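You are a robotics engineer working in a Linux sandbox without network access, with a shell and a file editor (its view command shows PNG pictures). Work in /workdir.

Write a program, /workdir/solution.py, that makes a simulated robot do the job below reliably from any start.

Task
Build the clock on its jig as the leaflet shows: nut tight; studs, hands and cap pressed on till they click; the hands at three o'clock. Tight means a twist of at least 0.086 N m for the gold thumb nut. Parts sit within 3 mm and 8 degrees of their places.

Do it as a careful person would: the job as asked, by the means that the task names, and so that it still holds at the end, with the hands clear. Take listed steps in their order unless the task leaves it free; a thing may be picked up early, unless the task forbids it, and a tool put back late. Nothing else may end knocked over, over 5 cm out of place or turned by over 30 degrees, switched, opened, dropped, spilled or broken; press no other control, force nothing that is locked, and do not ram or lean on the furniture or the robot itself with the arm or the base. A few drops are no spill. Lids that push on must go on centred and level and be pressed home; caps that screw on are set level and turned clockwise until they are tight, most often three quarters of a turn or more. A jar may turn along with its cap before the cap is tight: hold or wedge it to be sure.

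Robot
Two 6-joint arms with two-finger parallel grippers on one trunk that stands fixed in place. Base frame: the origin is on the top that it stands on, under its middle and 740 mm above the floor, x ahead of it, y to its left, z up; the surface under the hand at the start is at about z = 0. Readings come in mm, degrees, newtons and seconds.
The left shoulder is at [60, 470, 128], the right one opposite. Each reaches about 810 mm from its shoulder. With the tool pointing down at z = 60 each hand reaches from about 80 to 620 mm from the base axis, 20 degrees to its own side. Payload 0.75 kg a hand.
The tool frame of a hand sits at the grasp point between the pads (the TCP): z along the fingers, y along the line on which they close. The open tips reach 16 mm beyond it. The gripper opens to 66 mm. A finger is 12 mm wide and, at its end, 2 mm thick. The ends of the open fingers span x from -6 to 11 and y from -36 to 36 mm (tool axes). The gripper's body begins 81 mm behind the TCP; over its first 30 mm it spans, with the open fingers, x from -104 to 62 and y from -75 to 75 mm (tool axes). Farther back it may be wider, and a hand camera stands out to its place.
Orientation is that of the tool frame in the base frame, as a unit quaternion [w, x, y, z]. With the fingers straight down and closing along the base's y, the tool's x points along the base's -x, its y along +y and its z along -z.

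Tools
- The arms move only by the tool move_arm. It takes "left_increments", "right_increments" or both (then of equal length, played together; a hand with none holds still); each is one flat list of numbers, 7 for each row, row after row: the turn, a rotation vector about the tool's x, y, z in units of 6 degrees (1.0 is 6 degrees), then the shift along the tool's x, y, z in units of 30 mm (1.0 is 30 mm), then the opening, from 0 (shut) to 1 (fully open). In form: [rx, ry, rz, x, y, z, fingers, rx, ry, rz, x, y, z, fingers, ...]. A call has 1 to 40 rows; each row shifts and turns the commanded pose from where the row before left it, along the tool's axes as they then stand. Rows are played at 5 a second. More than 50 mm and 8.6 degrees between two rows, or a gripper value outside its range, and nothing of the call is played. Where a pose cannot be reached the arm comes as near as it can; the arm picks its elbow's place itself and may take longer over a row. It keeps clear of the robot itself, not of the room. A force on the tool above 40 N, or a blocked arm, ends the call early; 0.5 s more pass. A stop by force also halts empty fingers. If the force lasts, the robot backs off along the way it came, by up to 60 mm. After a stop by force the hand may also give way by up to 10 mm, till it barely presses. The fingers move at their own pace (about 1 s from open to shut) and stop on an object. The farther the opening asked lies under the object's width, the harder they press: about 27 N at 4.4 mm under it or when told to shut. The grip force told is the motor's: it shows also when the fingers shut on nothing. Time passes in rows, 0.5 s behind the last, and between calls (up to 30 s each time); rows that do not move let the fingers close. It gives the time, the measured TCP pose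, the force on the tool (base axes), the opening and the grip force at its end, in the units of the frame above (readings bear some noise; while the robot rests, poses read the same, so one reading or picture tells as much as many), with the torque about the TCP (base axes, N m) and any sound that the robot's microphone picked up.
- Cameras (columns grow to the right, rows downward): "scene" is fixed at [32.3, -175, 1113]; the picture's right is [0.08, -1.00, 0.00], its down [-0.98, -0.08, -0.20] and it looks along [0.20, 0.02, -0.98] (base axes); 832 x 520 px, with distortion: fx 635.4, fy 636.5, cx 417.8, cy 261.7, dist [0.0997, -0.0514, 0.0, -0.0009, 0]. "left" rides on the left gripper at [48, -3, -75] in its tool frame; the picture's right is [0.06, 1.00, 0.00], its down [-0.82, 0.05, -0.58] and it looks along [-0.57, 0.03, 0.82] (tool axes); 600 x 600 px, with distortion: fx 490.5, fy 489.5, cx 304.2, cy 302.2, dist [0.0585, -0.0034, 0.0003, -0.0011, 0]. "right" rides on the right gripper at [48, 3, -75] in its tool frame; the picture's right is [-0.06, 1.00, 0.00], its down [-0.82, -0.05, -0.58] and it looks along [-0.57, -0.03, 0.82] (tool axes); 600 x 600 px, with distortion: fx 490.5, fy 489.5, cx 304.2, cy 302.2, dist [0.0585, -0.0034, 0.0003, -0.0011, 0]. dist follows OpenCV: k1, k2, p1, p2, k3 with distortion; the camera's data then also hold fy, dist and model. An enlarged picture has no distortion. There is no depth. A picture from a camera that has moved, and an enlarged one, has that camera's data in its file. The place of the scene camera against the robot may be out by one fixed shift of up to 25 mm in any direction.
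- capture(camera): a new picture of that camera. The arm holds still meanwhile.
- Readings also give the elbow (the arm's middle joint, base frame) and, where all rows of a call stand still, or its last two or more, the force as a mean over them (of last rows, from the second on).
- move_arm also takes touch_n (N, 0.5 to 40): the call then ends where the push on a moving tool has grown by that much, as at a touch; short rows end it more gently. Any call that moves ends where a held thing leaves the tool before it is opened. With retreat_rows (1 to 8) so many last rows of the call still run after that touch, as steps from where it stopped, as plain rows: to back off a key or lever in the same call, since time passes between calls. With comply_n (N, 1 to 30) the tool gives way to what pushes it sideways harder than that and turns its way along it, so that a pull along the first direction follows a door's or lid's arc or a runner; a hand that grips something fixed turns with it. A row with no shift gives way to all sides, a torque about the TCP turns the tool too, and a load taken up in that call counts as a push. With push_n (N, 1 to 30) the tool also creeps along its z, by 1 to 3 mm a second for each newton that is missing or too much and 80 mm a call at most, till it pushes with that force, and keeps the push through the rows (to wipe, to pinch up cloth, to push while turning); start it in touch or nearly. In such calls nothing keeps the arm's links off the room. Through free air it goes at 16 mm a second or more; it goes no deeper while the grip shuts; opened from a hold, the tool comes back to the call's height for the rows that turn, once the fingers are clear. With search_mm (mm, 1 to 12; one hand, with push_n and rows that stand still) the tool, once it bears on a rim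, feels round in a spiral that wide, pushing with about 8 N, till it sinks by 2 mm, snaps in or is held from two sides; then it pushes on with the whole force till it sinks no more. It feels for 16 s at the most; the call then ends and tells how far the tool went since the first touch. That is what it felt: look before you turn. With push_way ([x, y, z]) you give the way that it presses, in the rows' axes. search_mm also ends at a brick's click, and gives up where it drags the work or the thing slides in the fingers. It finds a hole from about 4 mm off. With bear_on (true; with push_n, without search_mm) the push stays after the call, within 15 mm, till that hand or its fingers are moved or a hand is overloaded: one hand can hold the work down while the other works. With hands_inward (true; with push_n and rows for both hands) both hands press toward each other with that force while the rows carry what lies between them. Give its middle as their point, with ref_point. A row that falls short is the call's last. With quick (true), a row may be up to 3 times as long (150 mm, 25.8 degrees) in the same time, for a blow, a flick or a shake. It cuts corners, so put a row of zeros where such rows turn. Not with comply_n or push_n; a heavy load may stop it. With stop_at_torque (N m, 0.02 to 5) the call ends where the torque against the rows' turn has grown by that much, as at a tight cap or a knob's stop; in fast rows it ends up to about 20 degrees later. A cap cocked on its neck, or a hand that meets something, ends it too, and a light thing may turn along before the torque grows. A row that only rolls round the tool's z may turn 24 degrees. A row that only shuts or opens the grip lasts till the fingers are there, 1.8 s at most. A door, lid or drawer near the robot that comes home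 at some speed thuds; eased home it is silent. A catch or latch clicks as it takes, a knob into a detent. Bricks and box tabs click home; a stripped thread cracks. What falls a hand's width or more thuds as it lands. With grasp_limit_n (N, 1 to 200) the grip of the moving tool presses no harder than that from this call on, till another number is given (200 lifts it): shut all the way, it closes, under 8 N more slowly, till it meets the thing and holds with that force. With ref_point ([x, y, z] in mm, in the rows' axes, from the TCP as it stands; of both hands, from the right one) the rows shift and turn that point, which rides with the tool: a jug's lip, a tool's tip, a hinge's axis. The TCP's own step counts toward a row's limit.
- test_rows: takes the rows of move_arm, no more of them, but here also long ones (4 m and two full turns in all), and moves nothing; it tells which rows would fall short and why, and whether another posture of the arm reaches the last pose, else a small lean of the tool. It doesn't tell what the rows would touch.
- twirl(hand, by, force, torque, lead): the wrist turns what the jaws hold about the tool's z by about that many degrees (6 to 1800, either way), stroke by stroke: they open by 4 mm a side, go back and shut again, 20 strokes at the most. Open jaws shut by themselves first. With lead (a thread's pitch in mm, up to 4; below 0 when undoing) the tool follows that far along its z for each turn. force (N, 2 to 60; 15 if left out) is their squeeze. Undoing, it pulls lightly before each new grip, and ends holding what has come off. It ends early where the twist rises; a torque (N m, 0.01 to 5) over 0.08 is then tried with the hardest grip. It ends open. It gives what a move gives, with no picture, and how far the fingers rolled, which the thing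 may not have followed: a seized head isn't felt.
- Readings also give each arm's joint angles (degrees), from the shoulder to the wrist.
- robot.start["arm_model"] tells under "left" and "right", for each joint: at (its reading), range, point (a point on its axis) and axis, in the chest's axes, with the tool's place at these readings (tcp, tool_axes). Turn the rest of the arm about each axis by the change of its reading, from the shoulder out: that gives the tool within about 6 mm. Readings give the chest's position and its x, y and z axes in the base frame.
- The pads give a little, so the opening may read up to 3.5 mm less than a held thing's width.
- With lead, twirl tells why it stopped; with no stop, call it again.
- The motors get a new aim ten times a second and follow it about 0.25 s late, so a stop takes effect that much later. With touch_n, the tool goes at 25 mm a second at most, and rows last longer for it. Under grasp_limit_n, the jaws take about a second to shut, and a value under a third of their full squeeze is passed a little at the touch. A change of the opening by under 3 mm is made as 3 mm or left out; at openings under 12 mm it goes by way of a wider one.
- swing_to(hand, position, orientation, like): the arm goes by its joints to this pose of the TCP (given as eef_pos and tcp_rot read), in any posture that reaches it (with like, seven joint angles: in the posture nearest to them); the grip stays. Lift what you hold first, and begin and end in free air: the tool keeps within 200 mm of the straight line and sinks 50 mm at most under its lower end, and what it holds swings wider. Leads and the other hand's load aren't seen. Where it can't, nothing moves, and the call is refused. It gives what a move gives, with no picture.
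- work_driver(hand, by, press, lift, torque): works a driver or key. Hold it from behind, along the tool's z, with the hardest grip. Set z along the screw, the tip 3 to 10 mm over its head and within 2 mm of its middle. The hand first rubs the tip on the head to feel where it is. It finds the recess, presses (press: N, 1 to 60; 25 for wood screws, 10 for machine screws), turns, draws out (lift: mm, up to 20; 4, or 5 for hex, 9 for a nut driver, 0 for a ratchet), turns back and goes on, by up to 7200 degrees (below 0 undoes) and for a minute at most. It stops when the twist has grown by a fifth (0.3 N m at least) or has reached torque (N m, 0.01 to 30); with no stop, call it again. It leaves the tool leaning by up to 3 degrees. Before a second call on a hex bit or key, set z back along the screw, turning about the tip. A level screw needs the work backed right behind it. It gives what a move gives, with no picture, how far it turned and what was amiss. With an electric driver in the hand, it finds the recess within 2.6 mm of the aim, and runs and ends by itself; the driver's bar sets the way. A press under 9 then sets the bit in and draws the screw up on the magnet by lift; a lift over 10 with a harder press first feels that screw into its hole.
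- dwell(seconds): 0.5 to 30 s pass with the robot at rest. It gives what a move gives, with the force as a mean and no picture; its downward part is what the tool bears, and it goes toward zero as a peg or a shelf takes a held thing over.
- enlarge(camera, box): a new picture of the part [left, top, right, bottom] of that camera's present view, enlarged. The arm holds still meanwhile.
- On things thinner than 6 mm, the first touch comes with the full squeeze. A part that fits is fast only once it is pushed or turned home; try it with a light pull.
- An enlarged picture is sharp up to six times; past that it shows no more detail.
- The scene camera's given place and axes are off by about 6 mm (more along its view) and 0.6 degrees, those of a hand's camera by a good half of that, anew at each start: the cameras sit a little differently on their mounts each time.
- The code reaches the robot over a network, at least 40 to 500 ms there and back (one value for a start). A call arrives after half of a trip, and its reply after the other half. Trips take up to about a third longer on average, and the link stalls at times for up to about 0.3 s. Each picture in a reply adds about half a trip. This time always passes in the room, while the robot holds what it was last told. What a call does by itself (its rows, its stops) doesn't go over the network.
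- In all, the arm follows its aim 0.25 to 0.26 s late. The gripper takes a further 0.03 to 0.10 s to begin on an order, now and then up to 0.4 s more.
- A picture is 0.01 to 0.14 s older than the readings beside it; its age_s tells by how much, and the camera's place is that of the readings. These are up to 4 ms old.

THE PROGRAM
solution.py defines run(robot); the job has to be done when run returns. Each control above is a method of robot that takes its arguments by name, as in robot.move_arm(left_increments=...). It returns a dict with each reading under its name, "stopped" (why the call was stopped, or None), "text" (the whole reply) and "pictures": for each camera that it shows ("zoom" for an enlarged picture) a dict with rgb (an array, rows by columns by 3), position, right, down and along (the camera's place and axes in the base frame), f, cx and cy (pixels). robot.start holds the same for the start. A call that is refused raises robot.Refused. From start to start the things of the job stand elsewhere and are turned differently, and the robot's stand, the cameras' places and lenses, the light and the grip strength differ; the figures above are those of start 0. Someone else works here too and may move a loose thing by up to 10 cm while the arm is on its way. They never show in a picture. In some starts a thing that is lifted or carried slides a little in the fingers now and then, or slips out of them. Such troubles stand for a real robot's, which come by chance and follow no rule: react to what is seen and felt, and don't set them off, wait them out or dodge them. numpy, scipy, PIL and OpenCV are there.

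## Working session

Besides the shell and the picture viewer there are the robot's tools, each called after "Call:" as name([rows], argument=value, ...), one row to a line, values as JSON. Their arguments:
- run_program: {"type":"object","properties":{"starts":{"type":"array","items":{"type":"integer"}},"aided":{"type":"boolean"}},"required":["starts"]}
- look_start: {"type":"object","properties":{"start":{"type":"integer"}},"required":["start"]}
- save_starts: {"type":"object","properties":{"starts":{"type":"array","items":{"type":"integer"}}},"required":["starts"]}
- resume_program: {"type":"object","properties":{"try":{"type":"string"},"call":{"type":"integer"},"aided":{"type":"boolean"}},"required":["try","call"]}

Start 0 reads:
time_s: 0.0
left_eef_pos: [396.2, 470.4, 258.0]
left_tcp_rot: [-0.008, 0.001, 1.0, 0.001]
left_contact_force: [1.0, -0.1, 0.5]
left_moment: [0.01, -0.03, 0.0]
left_gripper_width: 66.1
left_gripper_force: 0.0
left_joint angles: [0.0, -3.6, 0.0, 88.5, -0.1, 96.0, -0.1]
left_elbow: [101.0, 470.0, 431.0]
right_eef_pos: [344.6, -413.4, 264.7]
right_tcp_rot: [-0.006, 0.0, 1.0, -0.002]
right_contact_force: [-0.1, -0.6, -1.1]
right_moment: [0.02, 0.01, 0.0]
right_gripper_width: 66.1
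right_gripper_force: 0.0
right_joint angles: [11.3, -12.3, 0.0, 96.5, 0.0, 96.6, 11.2]
right_elbow: [54.0, -471.0, 434.0]
chest position: [-0.1, -0.2, 127.9]
chest axes: [[1.0, 0.0, 0.0], [0.0, 1.0, 0.0], [0.0, 0.0, 1.0]]
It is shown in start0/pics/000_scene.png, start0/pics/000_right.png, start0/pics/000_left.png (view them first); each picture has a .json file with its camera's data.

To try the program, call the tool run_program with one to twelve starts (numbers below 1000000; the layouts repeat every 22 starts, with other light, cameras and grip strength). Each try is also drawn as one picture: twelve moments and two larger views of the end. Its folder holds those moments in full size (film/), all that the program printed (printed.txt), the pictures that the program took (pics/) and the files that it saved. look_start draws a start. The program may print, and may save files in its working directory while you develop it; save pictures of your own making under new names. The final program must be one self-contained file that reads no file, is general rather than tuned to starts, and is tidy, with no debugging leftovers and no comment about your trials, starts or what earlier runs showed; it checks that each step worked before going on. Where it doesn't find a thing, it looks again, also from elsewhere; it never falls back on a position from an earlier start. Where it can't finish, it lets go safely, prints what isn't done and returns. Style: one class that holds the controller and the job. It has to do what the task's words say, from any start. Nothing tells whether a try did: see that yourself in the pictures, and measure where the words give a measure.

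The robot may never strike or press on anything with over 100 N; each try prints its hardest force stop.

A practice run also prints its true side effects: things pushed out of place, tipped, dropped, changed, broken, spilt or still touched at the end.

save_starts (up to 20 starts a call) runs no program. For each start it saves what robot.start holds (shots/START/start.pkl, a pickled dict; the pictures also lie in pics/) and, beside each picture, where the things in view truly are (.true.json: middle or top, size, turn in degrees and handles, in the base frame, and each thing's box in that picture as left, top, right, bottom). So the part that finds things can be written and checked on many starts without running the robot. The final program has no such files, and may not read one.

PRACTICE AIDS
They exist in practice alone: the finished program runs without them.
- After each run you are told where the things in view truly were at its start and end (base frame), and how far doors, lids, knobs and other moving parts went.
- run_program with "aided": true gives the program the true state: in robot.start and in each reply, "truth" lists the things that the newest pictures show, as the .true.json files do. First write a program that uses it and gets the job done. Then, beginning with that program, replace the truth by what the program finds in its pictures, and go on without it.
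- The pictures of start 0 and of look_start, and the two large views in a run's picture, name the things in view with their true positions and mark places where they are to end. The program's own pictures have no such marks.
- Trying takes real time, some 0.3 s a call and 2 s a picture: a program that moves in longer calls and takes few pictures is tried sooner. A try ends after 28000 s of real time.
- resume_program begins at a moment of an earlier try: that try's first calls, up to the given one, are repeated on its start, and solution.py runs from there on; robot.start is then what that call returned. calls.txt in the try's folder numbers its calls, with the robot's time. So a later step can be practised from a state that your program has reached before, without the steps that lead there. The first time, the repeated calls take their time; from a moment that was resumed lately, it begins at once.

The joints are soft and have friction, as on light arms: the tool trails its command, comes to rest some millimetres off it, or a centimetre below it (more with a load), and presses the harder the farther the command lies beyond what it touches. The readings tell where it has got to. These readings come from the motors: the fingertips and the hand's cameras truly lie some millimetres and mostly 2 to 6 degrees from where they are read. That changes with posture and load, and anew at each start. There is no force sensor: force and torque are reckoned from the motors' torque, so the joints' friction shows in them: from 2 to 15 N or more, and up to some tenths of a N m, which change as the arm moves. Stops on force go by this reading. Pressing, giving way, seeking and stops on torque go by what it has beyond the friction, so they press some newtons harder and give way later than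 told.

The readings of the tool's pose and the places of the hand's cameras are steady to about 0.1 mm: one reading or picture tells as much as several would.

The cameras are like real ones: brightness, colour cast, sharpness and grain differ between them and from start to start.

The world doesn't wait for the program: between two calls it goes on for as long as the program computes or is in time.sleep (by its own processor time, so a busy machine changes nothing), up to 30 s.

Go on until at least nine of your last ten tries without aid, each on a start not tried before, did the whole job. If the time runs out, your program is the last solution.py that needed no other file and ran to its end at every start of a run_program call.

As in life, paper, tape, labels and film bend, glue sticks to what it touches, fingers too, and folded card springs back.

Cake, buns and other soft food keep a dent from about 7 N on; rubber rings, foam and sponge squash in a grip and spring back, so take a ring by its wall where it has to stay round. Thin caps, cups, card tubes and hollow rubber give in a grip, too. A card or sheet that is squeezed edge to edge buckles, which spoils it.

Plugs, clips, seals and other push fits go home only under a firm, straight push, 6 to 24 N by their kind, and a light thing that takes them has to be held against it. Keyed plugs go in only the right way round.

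```bash
cd /workdir; ls -laR . | head -50; cat start0/pics/*.json; nproc; free -g; python3 -c "import cv2, scipy, numpy; print(cv2.__version__, scipy.__version__, numpy.__version__)"
```

```text
.:
total 16
drwxr-xr-x  4 agent agent 4096 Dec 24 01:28 .
drwxr-xr-x 22 root  root  4096 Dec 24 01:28 ..
drwxr-xr-x  2 agent agent 4096 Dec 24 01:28 pics
drwxr-xr-x  3 agent agent 4096 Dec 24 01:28 start0

./pics:
total 8
drwxr-xr-x 2 agent agent 4096 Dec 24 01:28 .
drwxr-xr-x 4 agent agent 4096 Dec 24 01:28 ..

./start0:
total 12
drwxr-xr-x 3 agent agent 4096 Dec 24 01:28 .
drwxr-xr-x 4 agent agent 4096 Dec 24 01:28 ..
drwxr-xr-x 2 agent agent 4096 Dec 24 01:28 pics

./start0/pics:
total 1424
drwxr-xr-x 2 agent agent   4096 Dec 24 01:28 .
drwxr-xr-x 3 agent agent   4096 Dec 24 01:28 ..
-rw-r--r-- 1 agent agent    273 Jan  1  1970 000_left.json
-rw-r--r-- 1 agent agent 426534 Jan  1  1970 000_left.png
-rw-r--r-- 1 agent agent    277 Jan  1  1970 000_right.json
-rw-r--r-- 1 agent agent 451562 Jan  1  1970 000_right.png
-rw-r--r-- 1 agent agent    270 Jan  1  1970 000_scene.json
-rw-r--r-- 1 agent agent 548934 Jan  1  1970 000_scene.png
{"position": [349.1, 466.6, 333.3], "right": [-0.0566, 0.9984, 0.0025], "down": [0.826, 0.0454, 0.5618], "along": [0.5608, 0.0339, -0.8273], "f": 490.5, "cx": 304.2, "cy": 302.2, "fy": 489.5, "dist": [0.0585, -0.0034, 0.0003, -0.0011, 0], "model": "radial", "age_s": 0.022}{"position": [296.6, -411.3, 339.5], "right": [0.0602, 0.9981, -0.0045], "down": [0.8241, -0.0472, 0.5644], "along": [0.5632, -0.0378, -0.8255], "f": 490.5, "cx": 304.2, "cy": 302.2, "fy": 489.5, "dist": [0.0585, -0.0034, 0.0003, -0.0011, 0], "model": "radial", "age_s": 0.042}{"position": [32.3, -175.0, 1113.0], "right": [0.082, -0.9966, 0.0], "down": [-0.9769, -0.0804, -0.1978],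 "along": [0.1971, 0.0162, -0.9803], "f": 635.4, "cx": 417.8, "cy": 261.7, "fy": 636.5, "dist": [0.0997, -0.0514, 0.0, -0.0009, 0], "model": "radial", "age_s": 0.05}2
               total        used        free      shared  buff/cache   available
Mem:               3           0           3           0           0           3
Swap:              0           0           0
4.12.0 1.16.1 2.3.5
```

View /workdir/start0/pics/000_scene.png

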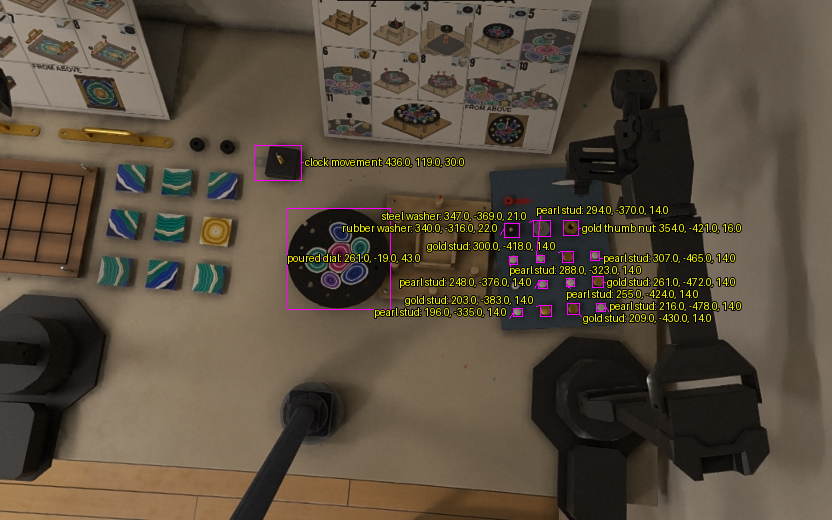

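View /workdir/start0/pics/000_right.png

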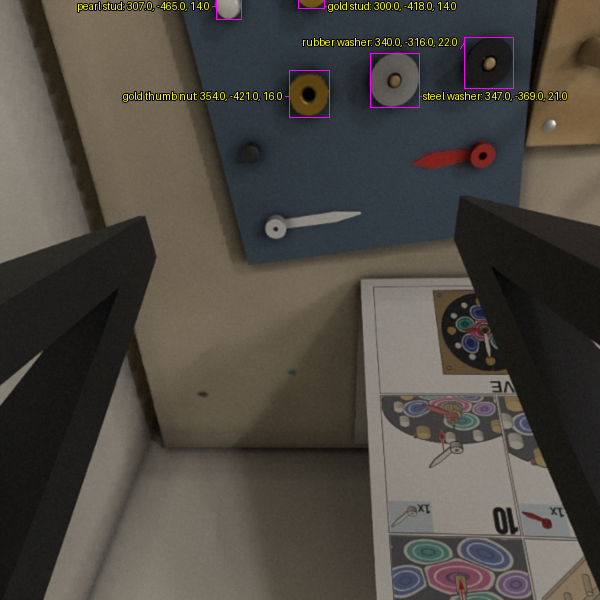

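View /workdir/start0/pics/000_left.png

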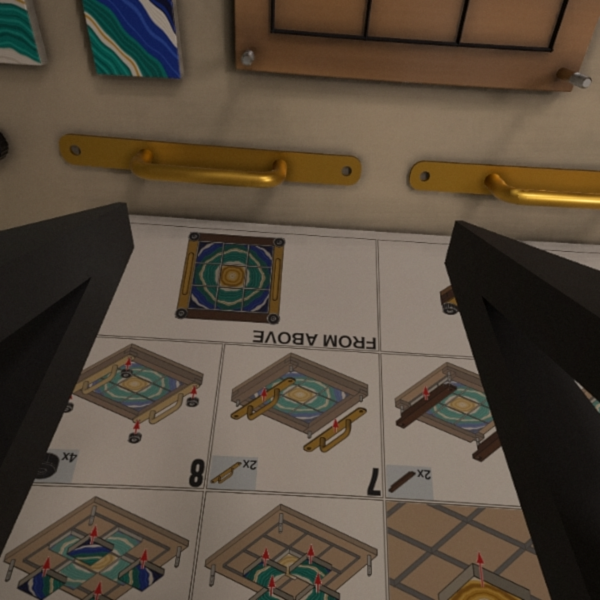

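Call:
save_starts(starts=[0,1,2,3,4,5,6,7,8,9,10,11,12,13,14,15,16,17,18,19])

```text
shots/0: start.pkl, pics/000_scene.true.json, pics/000_right.true.json, pics/000_left.true.json
shots/1: start.pkl, pics/000_scene.true.json, pics/000_right.true.json, pics/000_left.true.json
shots/2: start.pkl, pics/000_scene.true.json, pics/000_right.true.json, pics/000_left.true.json
shots/3: start.pkl, pics/000_scene.true.json, pics/000_right.true.json, pics/000_left.true.json
shots/4: start.pkl, pics/000_scene.true.json, pics/000_right.true.json, pics/000_left.true.json
shots/5: start.pkl, pics/000_scene.true.json, pics/000_right.true.json, pics/000_left.true.json
shots/6: start.pkl, pics/000_scene.true.json, pics/000_right.true.json, pics/000_left.true.json
shots/7: start.pkl, pics/000_scene.true.json, pics/000_right.true.json, pics/000_left.true.json
shots/8: start.pkl, pics/000_scene.true.json, pics/000_right.true.json, pics/000_left.true.json
shots/9: start.pkl, pics/000_scene.true.json, pics/000_right.true.json, pics/000_left.true.json
shots/10: start.pkl, pics/000_scene.true.json, pics/000_right.true.json, pics/000_left.true.json
shots/11: start.pkl, pics/000_scene.true.json, pics/000_right.true.json, pics/000_left.true.json
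shots/12: start.pkl, pics/000_scene.true.json, pics/000_right.true.json, pics/000_left.true.json
shots/13: start.pkl, pics/000_scene.true.json, pics/000_right.true.json, pics/000_left.true.json
shots/14: start.pkl, pics/000_scene.true.json, pics/000_right.true.json, pics/000_left.true.json
shots/15: start.pkl, pics/000_scene.true.json, pics/000_right.true.json, pics/000_left.true.json
shots/16: start.pkl, pics/000_scene.true.json, pics/000_right.true.json, pics/000_left.true.json
shots/17: start.pkl, pics/000_scene.true.json, pics/000_right.true.json, pics/000_left.true.json
shots/18: start.pkl, pics/000_scene.true.json, pics/000_right.true.json, pics/000_left.true.json
shots/19: start.pkl, pics/000_scene.true.json, pics/000_right.true.json, pics/000_left.true.json
```

Call:
save_starts(starts=[20,21])

```text
shots/20: start.pkl, pics/000_scene.true.json, pics/000_right.true.json, pics/000_left.true.json
shots/21: start.pkl, pics/000_scene.true.json, pics/000_right.true.json, pics/000_left.true.json
```

```bash
cd /workdir; ls shots/0 shots/0/pics; cat shots/0/pics/000_scene.true.json; echo; cat shots/0/pics/000_right.true.json; echo; python3 -c "
import pickle
s=pickle.load(open('shots/0/start.pkl','rb'))
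for k,v in s.items():
    if k=='pictures':
        for c,p in v.items(): print(c,{a:(b if a!='rgb' else b.shape) for a,b in p.items()})
    else: print(k,v)
"
```

```text
shots/0:
pics
start.pkl

shots/0/pics:
000_left.json
000_left.png
000_left.true.json
000_right.json
000_right.png
000_right.true.json
000_scene.json
000_scene.png
000_scene.true.json
{"time_s": 0.0, "things": [{"name": "clock movement", "centre": [436.0, 119.0, 30.0], "size": [56.0, 82.0, 61.0], "yaw": -3.0, "tilt": 0, "foot_top_z": [0.0, 61.0], "box": [254, 145, 301, 180]}, {"name": "poured dial", "centre": [261.0, -19.0, 43.0], "size": [176.0, 176.0, 6.0], "yaw": -41.0, "tilt": 0, "foot_top_z": [40.0, 46.0], "box": [287, 208, 390, 309]}, {"name": "rubber washer", "centre": [340.0, -316.0, 22.0], "size": [26.0, 26.0, 4.0], "yaw": 98.0, "tilt": 0, "foot_top_z": [20.0, 24.0], "box": [504, 223, 519, 237]}, {"name": "steel washer", "centre": [347.0, -369.0, 21.0], "size": [29.0, 29.0, 2.0], "yaw": 98.0, "tilt": 0, "foot_top_z": [20.0, 22.0], "box": [533, 220, 550, 236]}, {"name": "gold thumb nut", "centre": [354.0, -421.0, 16.0], "size": [24.0, 24.0, 10.0], "yaw": 98.0, "tilt": 0, "foot_top_z": [11.0, 21.0], "box": [563, 220, 578, 235]}, {"name": "gold stud", "centre": [261.0, -472.0, 14.0], "size": [18.0, 18.0, 17.0], "yaw": 98.0, "tilt": 0, "foot_top_z": [6.0, 23.0], "box": [592, 276, 603, 287]}, {"name": "gold stud", "centre": [300.0, -418.0, 14.0], "size": [18.0, 18.0, 17.0], "yaw": 98.0, "tilt": 0, "foot_top_z": [6.0, 23.0], "box": [562, 251, 573, 262]}, {"name": "gold stud", "centre": [203.0, -383.0, 14.0], "size": [18.0, 18.0, 17.0], "yaw": 98.0, "tilt": 0, "foot_top_z": [6.0, 23.0], "box": [540, 305, 551, 316]}, {"name": "gold stud", "centre": [209.0, -430.0, 14.0], "size": [18.0, 18.0, 17.0], "yaw":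 98.0, "tilt": 0, "foot_top_z": [6.0, 23.0], "box": [567, 303, 579, 314]}, {"name": "pearl stud", "centre": [196.0, -335.0, 14.0], "size": [13.0, 13.0, 17.0], "yaw": 98.0, "tilt": 0, "foot_top_z": [6.0, 23.0], "box": [513, 308, 522, 316]}, {"name": "pearl stud", "centre": [248.0, -376.0, 14.0], "size": [13.0, 13.0, 17.0], "yaw": 98.0, "tilt": 0, "foot_top_z": [6.0, 23.0], "box": [538, 280, 547, 288]}, {"name": "pearl stud", "centre": [216.0, -478.0, 14.0], "size": [13.0, 13.0, 17.0], "yaw": 98.0, "tilt": 0, "foot_top_z": [6.0, 23.0], "box": [596, 303, 605, 311]}, {"name": "pearl stud", "centre": [288.0, -323.0, 14.0], "size": [13.0, 13.0, 17.0], "yaw": 98.0, "tilt": 0, "foot_top_z": [6.0, 23.0], "box": [509, 256, 517, 264]}, {"name": "pearl stud", "centre": [255.0, -424.0, 14.0], "size": [13.0, 13.0, 17.0], "yaw": 98.0, "tilt": 0, "foot_top_z": [6.0, 23.0], "box": [566, 278, 574, 286]}, {"name": "pearl stud", "centre": [307.0, -465.0, 14.0], "size": [13.0, 13.0, 17.0], "yaw": 98.0, "tilt": 0, "foot_top_z": [6.0, 23.0], "box": [590, 251, 599, 260]}, {"name": "pearl stud", "centre": [294.0, -370.0, 14.0], "size": [13.0, 13.0, 17.0], "yaw": 98.0, "tilt": 0, "foot_top_z": [6.0, 23.0], "box": [536, 255, 544, 262]}]}
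{"time_s": 0.0, "things": [{"name": "clock movement", "centre": [436.0, 119.0, 30.0], "size": [56.0, 82.0, 61.0], "yaw": -3.0, "tilt": 0, "foot_top_z": [0.0, 61.0]}, {"name": "poured dial", "centre": [261.0, -19.0, 43.0], "size": [176.0, 176.0, 6.0], "yaw": -41.0, "tilt": 0, "foot_top_z": [40.0, 46.0]}, {"name": "rubber washer", "centre": [340.0, -316.0, 22.0], "size": [26.0, 26.0, 4.0], "yaw": 98.0, "tilt": 0, "foot_top_z": [20.0, 24.0], "box": [464, 37, 513, 88]}, {"name": "steel washer", "centre": [347.0, -369.0, 21.0], "size": [29.0, 29.0, 2.0], "yaw": 98.0, "tilt": 0, "foot_top_z": [20.0, 22.0], "box": [370, 53, 419, 107]}, {"name": "gold thumb nut", "centre": [354.0, -421.0, 16.0], "size": [24.0, 24.0, 10.0], "yaw": 98.0, "tilt": 0, "foot_top_z": [11.0, 21.0], "box": [289, 70, 329, 117]}, {"name": "gold stud", "centre": [261.0, -472.0, 14.0], "size": [18.0, 18.0, 17.0], "yaw": 98.0, "tilt": 0, "foot_top_z": [6.0, 23.0]}, {"name": "gold stud", "centre": [300.0, -418.0, 14.0], "size": [18.0, 18.0, 17.0], "yaw": 98.0, "tilt": 0, "foot_top_z": [6.0, 23.0], "box": [298, -1, 324, 8]}, {"name": "gold stud", "centre": [203.0, -383.0, 14.0], "size": [18.0, 18.0, 17.0], "yaw": 98.0, "tilt": 0, "foot_top_z": [6.0, 23.0]}, {"name": "gold stud", "centre": [209.0, -430.0, 14.0], "size": [18.0, 18.0, 17.0], "yaw": 98.0, "tilt": 0, "foot_top_z": [6.0, 23.0]}, {"name": "pearl stud", "centre": [196.0, -335.0, 14.0], "size": [13.0, 13.0, 17.0], "yaw": 98.0, "tilt": 0, "foot_top_z": [6.0, 23.0]}, {"name": "pearl stud", "centre": [248.0, -376.0, 14.0], "size": [13.0, 13.0, 17.0], "yaw": 98.0, "tilt": 0, "foot_top_z": [6.0, 23.0]}, {"name": "pearl stud", "centre": [216.0, -478.0, 14.0], "size": [13.0, 13.0, 17.0], "yaw": 98.0, "tilt": 0, "foot_top_z": [6.0, 23.0]}, {"name": "pearl stud",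 "centre": [288.0, -323.0, 14.0], "size": [13.0, 13.0, 17.0], "yaw": 98.0, "tilt": 0, "foot_top_z": [6.0, 23.0]}, {"name": "pearl stud", "centre": [255.0, -424.0, 14.0], "size": [13.0, 13.0, 17.0], "yaw": 98.0, "tilt": 0, "foot_top_z": [6.0, 23.0]}, {"name": "pearl stud", "centre": [307.0, -465.0, 14.0], "size": [13.0, 13.0, 17.0], "yaw": 98.0, "tilt": 0, "foot_top_z": [6.0, 23.0], "box": [216, -1, 241, 19]}, {"name": "pearl stud", "centre": [294.0, -370.0, 14.0], "size": [13.0, 13.0, 17.0], "yaw": 98.0, "tilt": 0, "foot_top_z": [6.0, 23.0]}]}
stopped None
text time_s: 0.0
left_eef_pos: [396.2, 470.4, 258.0]
left_tcp_rot: [-0.008, 0.001, 1.0, 0.001]
left_contact_force: [1.0, -0.1, 0.5]
left_moment: [0.01, -0.03, 0.0]
left_gripper_width: 66.1
left_gripper_force: 0.0
left_joint angles: [0.0, -3.6, 0.0, 88.5, -0.1, 96.0, -0.1]
left_elbow: [101.0, 470.0, 431.0]
right_eef_pos: [344.6, -413.4, 264.7]
right_tcp_rot: [-0.006, 0.0, 1.0, -0.002]
right_contact_force: [-0.1, -0.6, -1.1]
right_moment: [0.02, 0.01, 0.0]
right_gripper_width: 66.1
right_gripper_force: 0.0
right_joint angles: [11.3, -12.3, 0.0, 96.5, 0.0, 96.6, 11.2]
right_elbow: [54.0, -471.0, 434.0]
chest position: [-0.1, -0.2, 127.9]
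chest axes: [[1.0, 0.0, 0.0], [0.0, 1.0, 0.0], [0.0, 0.0, 1.0]]
time_s 0.0
left_eef_pos [396.2, 470.4, 258.0]
left_tcp_rot [-0.008, 0.001, 1.0, 0.001]
left_contact_force [1.0, -0.1, 0.5]
left_moment [0.01, -0.03, 0.0]
left_gripper_width 66.1
left_gripper_force 0.0
left_joint angles [0.0, -3.6, 0.0, 88.5, -0.1, 96.0, -0.1]
left_elbow [101.0, 470.0, 431.0]
right_eef_pos [344.6, -413.4, 264.7]
right_tcp_rot [-0.006, 0.0, 1.0, -0.002]
right_contact_force [-0.1, -0.6, -1.1]
right_moment [0.02, 0.01, 0.0]
right_gripper_width 66.1
right_gripper_force 0.0
right_joint angles [11.3, -12.3, 0.0, 96.5, 0.0, 96.6, 11.2]
right_elbow [54.0, -471.0, 434.0]
chest position [-0.1, -0.2, 127.9]
chest axes [[1.0, 0.0, 0.0], [0.0, 1.0, 0.0], [0.0, 0.0, 1.0]]
scene {'position': array([  32.3, -175. , 1113. ]), 'right': array([ 0.082 , -0.9966,  0.    ]), 'down': array([-0.9769, -0.0804, -0.1978]), 'along': array([ 0.1971,  0.0162, -0.9803]), 'f': 635.4, 'cx': 417.8, 'cy': 261.7, 'fy': 636.5, 'dist': array([ 0.0997, -0.0514,  0.    , -0.0009,  0.    ]), 'model': 'radial', 'age_s': 0.05, 'rgb': (520, 832, 3)}
right {'position': array([ 296.6, -411.3,  339.5]), 'right': array([ 0.0602,  0.9981, -0.0045]), 'down': array([ 0.8241, -0.0472,  0.5644]), 'along': array([ 0.5632, -0.0378, -0.8255]), 'f': 490.5, 'cx': 304.2, 'cy': 302.2, 'fy': 489.5, 'dist': array([ 0.0585, -0.0034,  0.0003, -0.0011,  0.    ]), 'model': 'radial', 'age_s': 0.042, 'rgb': (600, 600, 3)}
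left {'position': array([349.1, 466.6, 333.3]), 'right': array([-0.0566,  0.9984,  0.0025]), 'down': array([0.826 , 0.0454, 0.5618]), 'along': array([ 0.5608,  0.0339, -0.8273]), 'f': 490.5, 'cx': 304.2, 'cy': 302.2, 'fy': 489.5, 'dist': array([ 0.0585, -0.0034,  0.0003, -0.0011,  0.    ]), 'model': 'radial', 'age_s': 0.022, 'rgb': (600, 600, 3)}
arm_model {'left': {'at': [0.03, -3.61, 0.0, 88.55, -0.14, 95.97, -0.14], 'range': [[-175.0, 175.0], [-104.0, 70.0], [0.0, 0.0], [2.0, 178.0], [-175.0, 175.0], [-105.0, 126.0], [-175.0, 175.0]], 'point': [[60.0, 470.0, -48.0], [60.0, 470.0, 0.0], [60.0, 470.0, 0.0], [100.5, 470.0, 303.2], [299.7, 469.9, 320.8], [399.4, 469.8, 329.7], [397.7, 470.1, 224.9]], 'axis': [[0.0, 0.0, -1.0], [0.0005, 1.0, 0.0], [0.0, 0.0, 0.0], [0.0005, 1.0, 0.0], [-0.9961, 0.0005, -0.0883], [0.0003, 1.0, 0.0024], [0.0158, -0.0024, 0.9999]], 'slides': [False, False, False, False, False, False, False], 'tcp': [396.3, 470.3, 130.0], 'tool_axes': [[-0.9999, 0.0019, 0.015], [0.002, 1.0, 0.0024], [-0.015, 0.0024, -0.9999]]}, 'right': {'at': [11.28, -12.31, 0.0, 96.48, -0.03, 96.59, 11.2], 'range': [[-175.0, 175.0], [-104.0, 70.0], [0.0, 0.0], [2.0, 178.0], [-175.0, 175.0], [-105.0, 126.0], [-175.0, 175.0]], 'point': [[60.0, -470.0, -48.0], [60.0, -470.0, 0.0], [60.0, -470.0, 0.0], [54.3, -471.1, 305.8], [249.4, -432.2, 326.2], [347.0, -412.8, 336.3], [345.6, -413.1, 231.6]], 'axis': [[0.0, 0.0, 1.0], [-0.1956, 0.9807, 0.0], [0.0, 0.0, 0.0], [-0.1956, 0.9807, 0.0], [0.9756, 0.1946, 0.1016], [-0.1955, 0.9807, -0.0004], [-0.0129, -0.003, -0.9999]], 'slides': [False, False, False, False, False, False, False], 'tcp': [344.5, -413.4, 136.6], 'tool_axes': [[-0.9999, -0.0005, 0.0121], [-0.0006, 1.0, -0.003], [-0.0121, -0.003, -0.9999]]}}
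```

```bash
cd /workdir; mkdir -p v; python3 -c "
from PIL import Image
for k in range(4):
    W=Image.new('RGB',(832*2,520*3))
    for i in range(6):
        n=k*6+i
        if n<22: W.paste(Image.open(f'shots/{n}/pics/000_scene.png'),((i%2)*832,(i//2)*520))
    W.save(f'v/m{k}.png')
"
```

```text
(no output)
```

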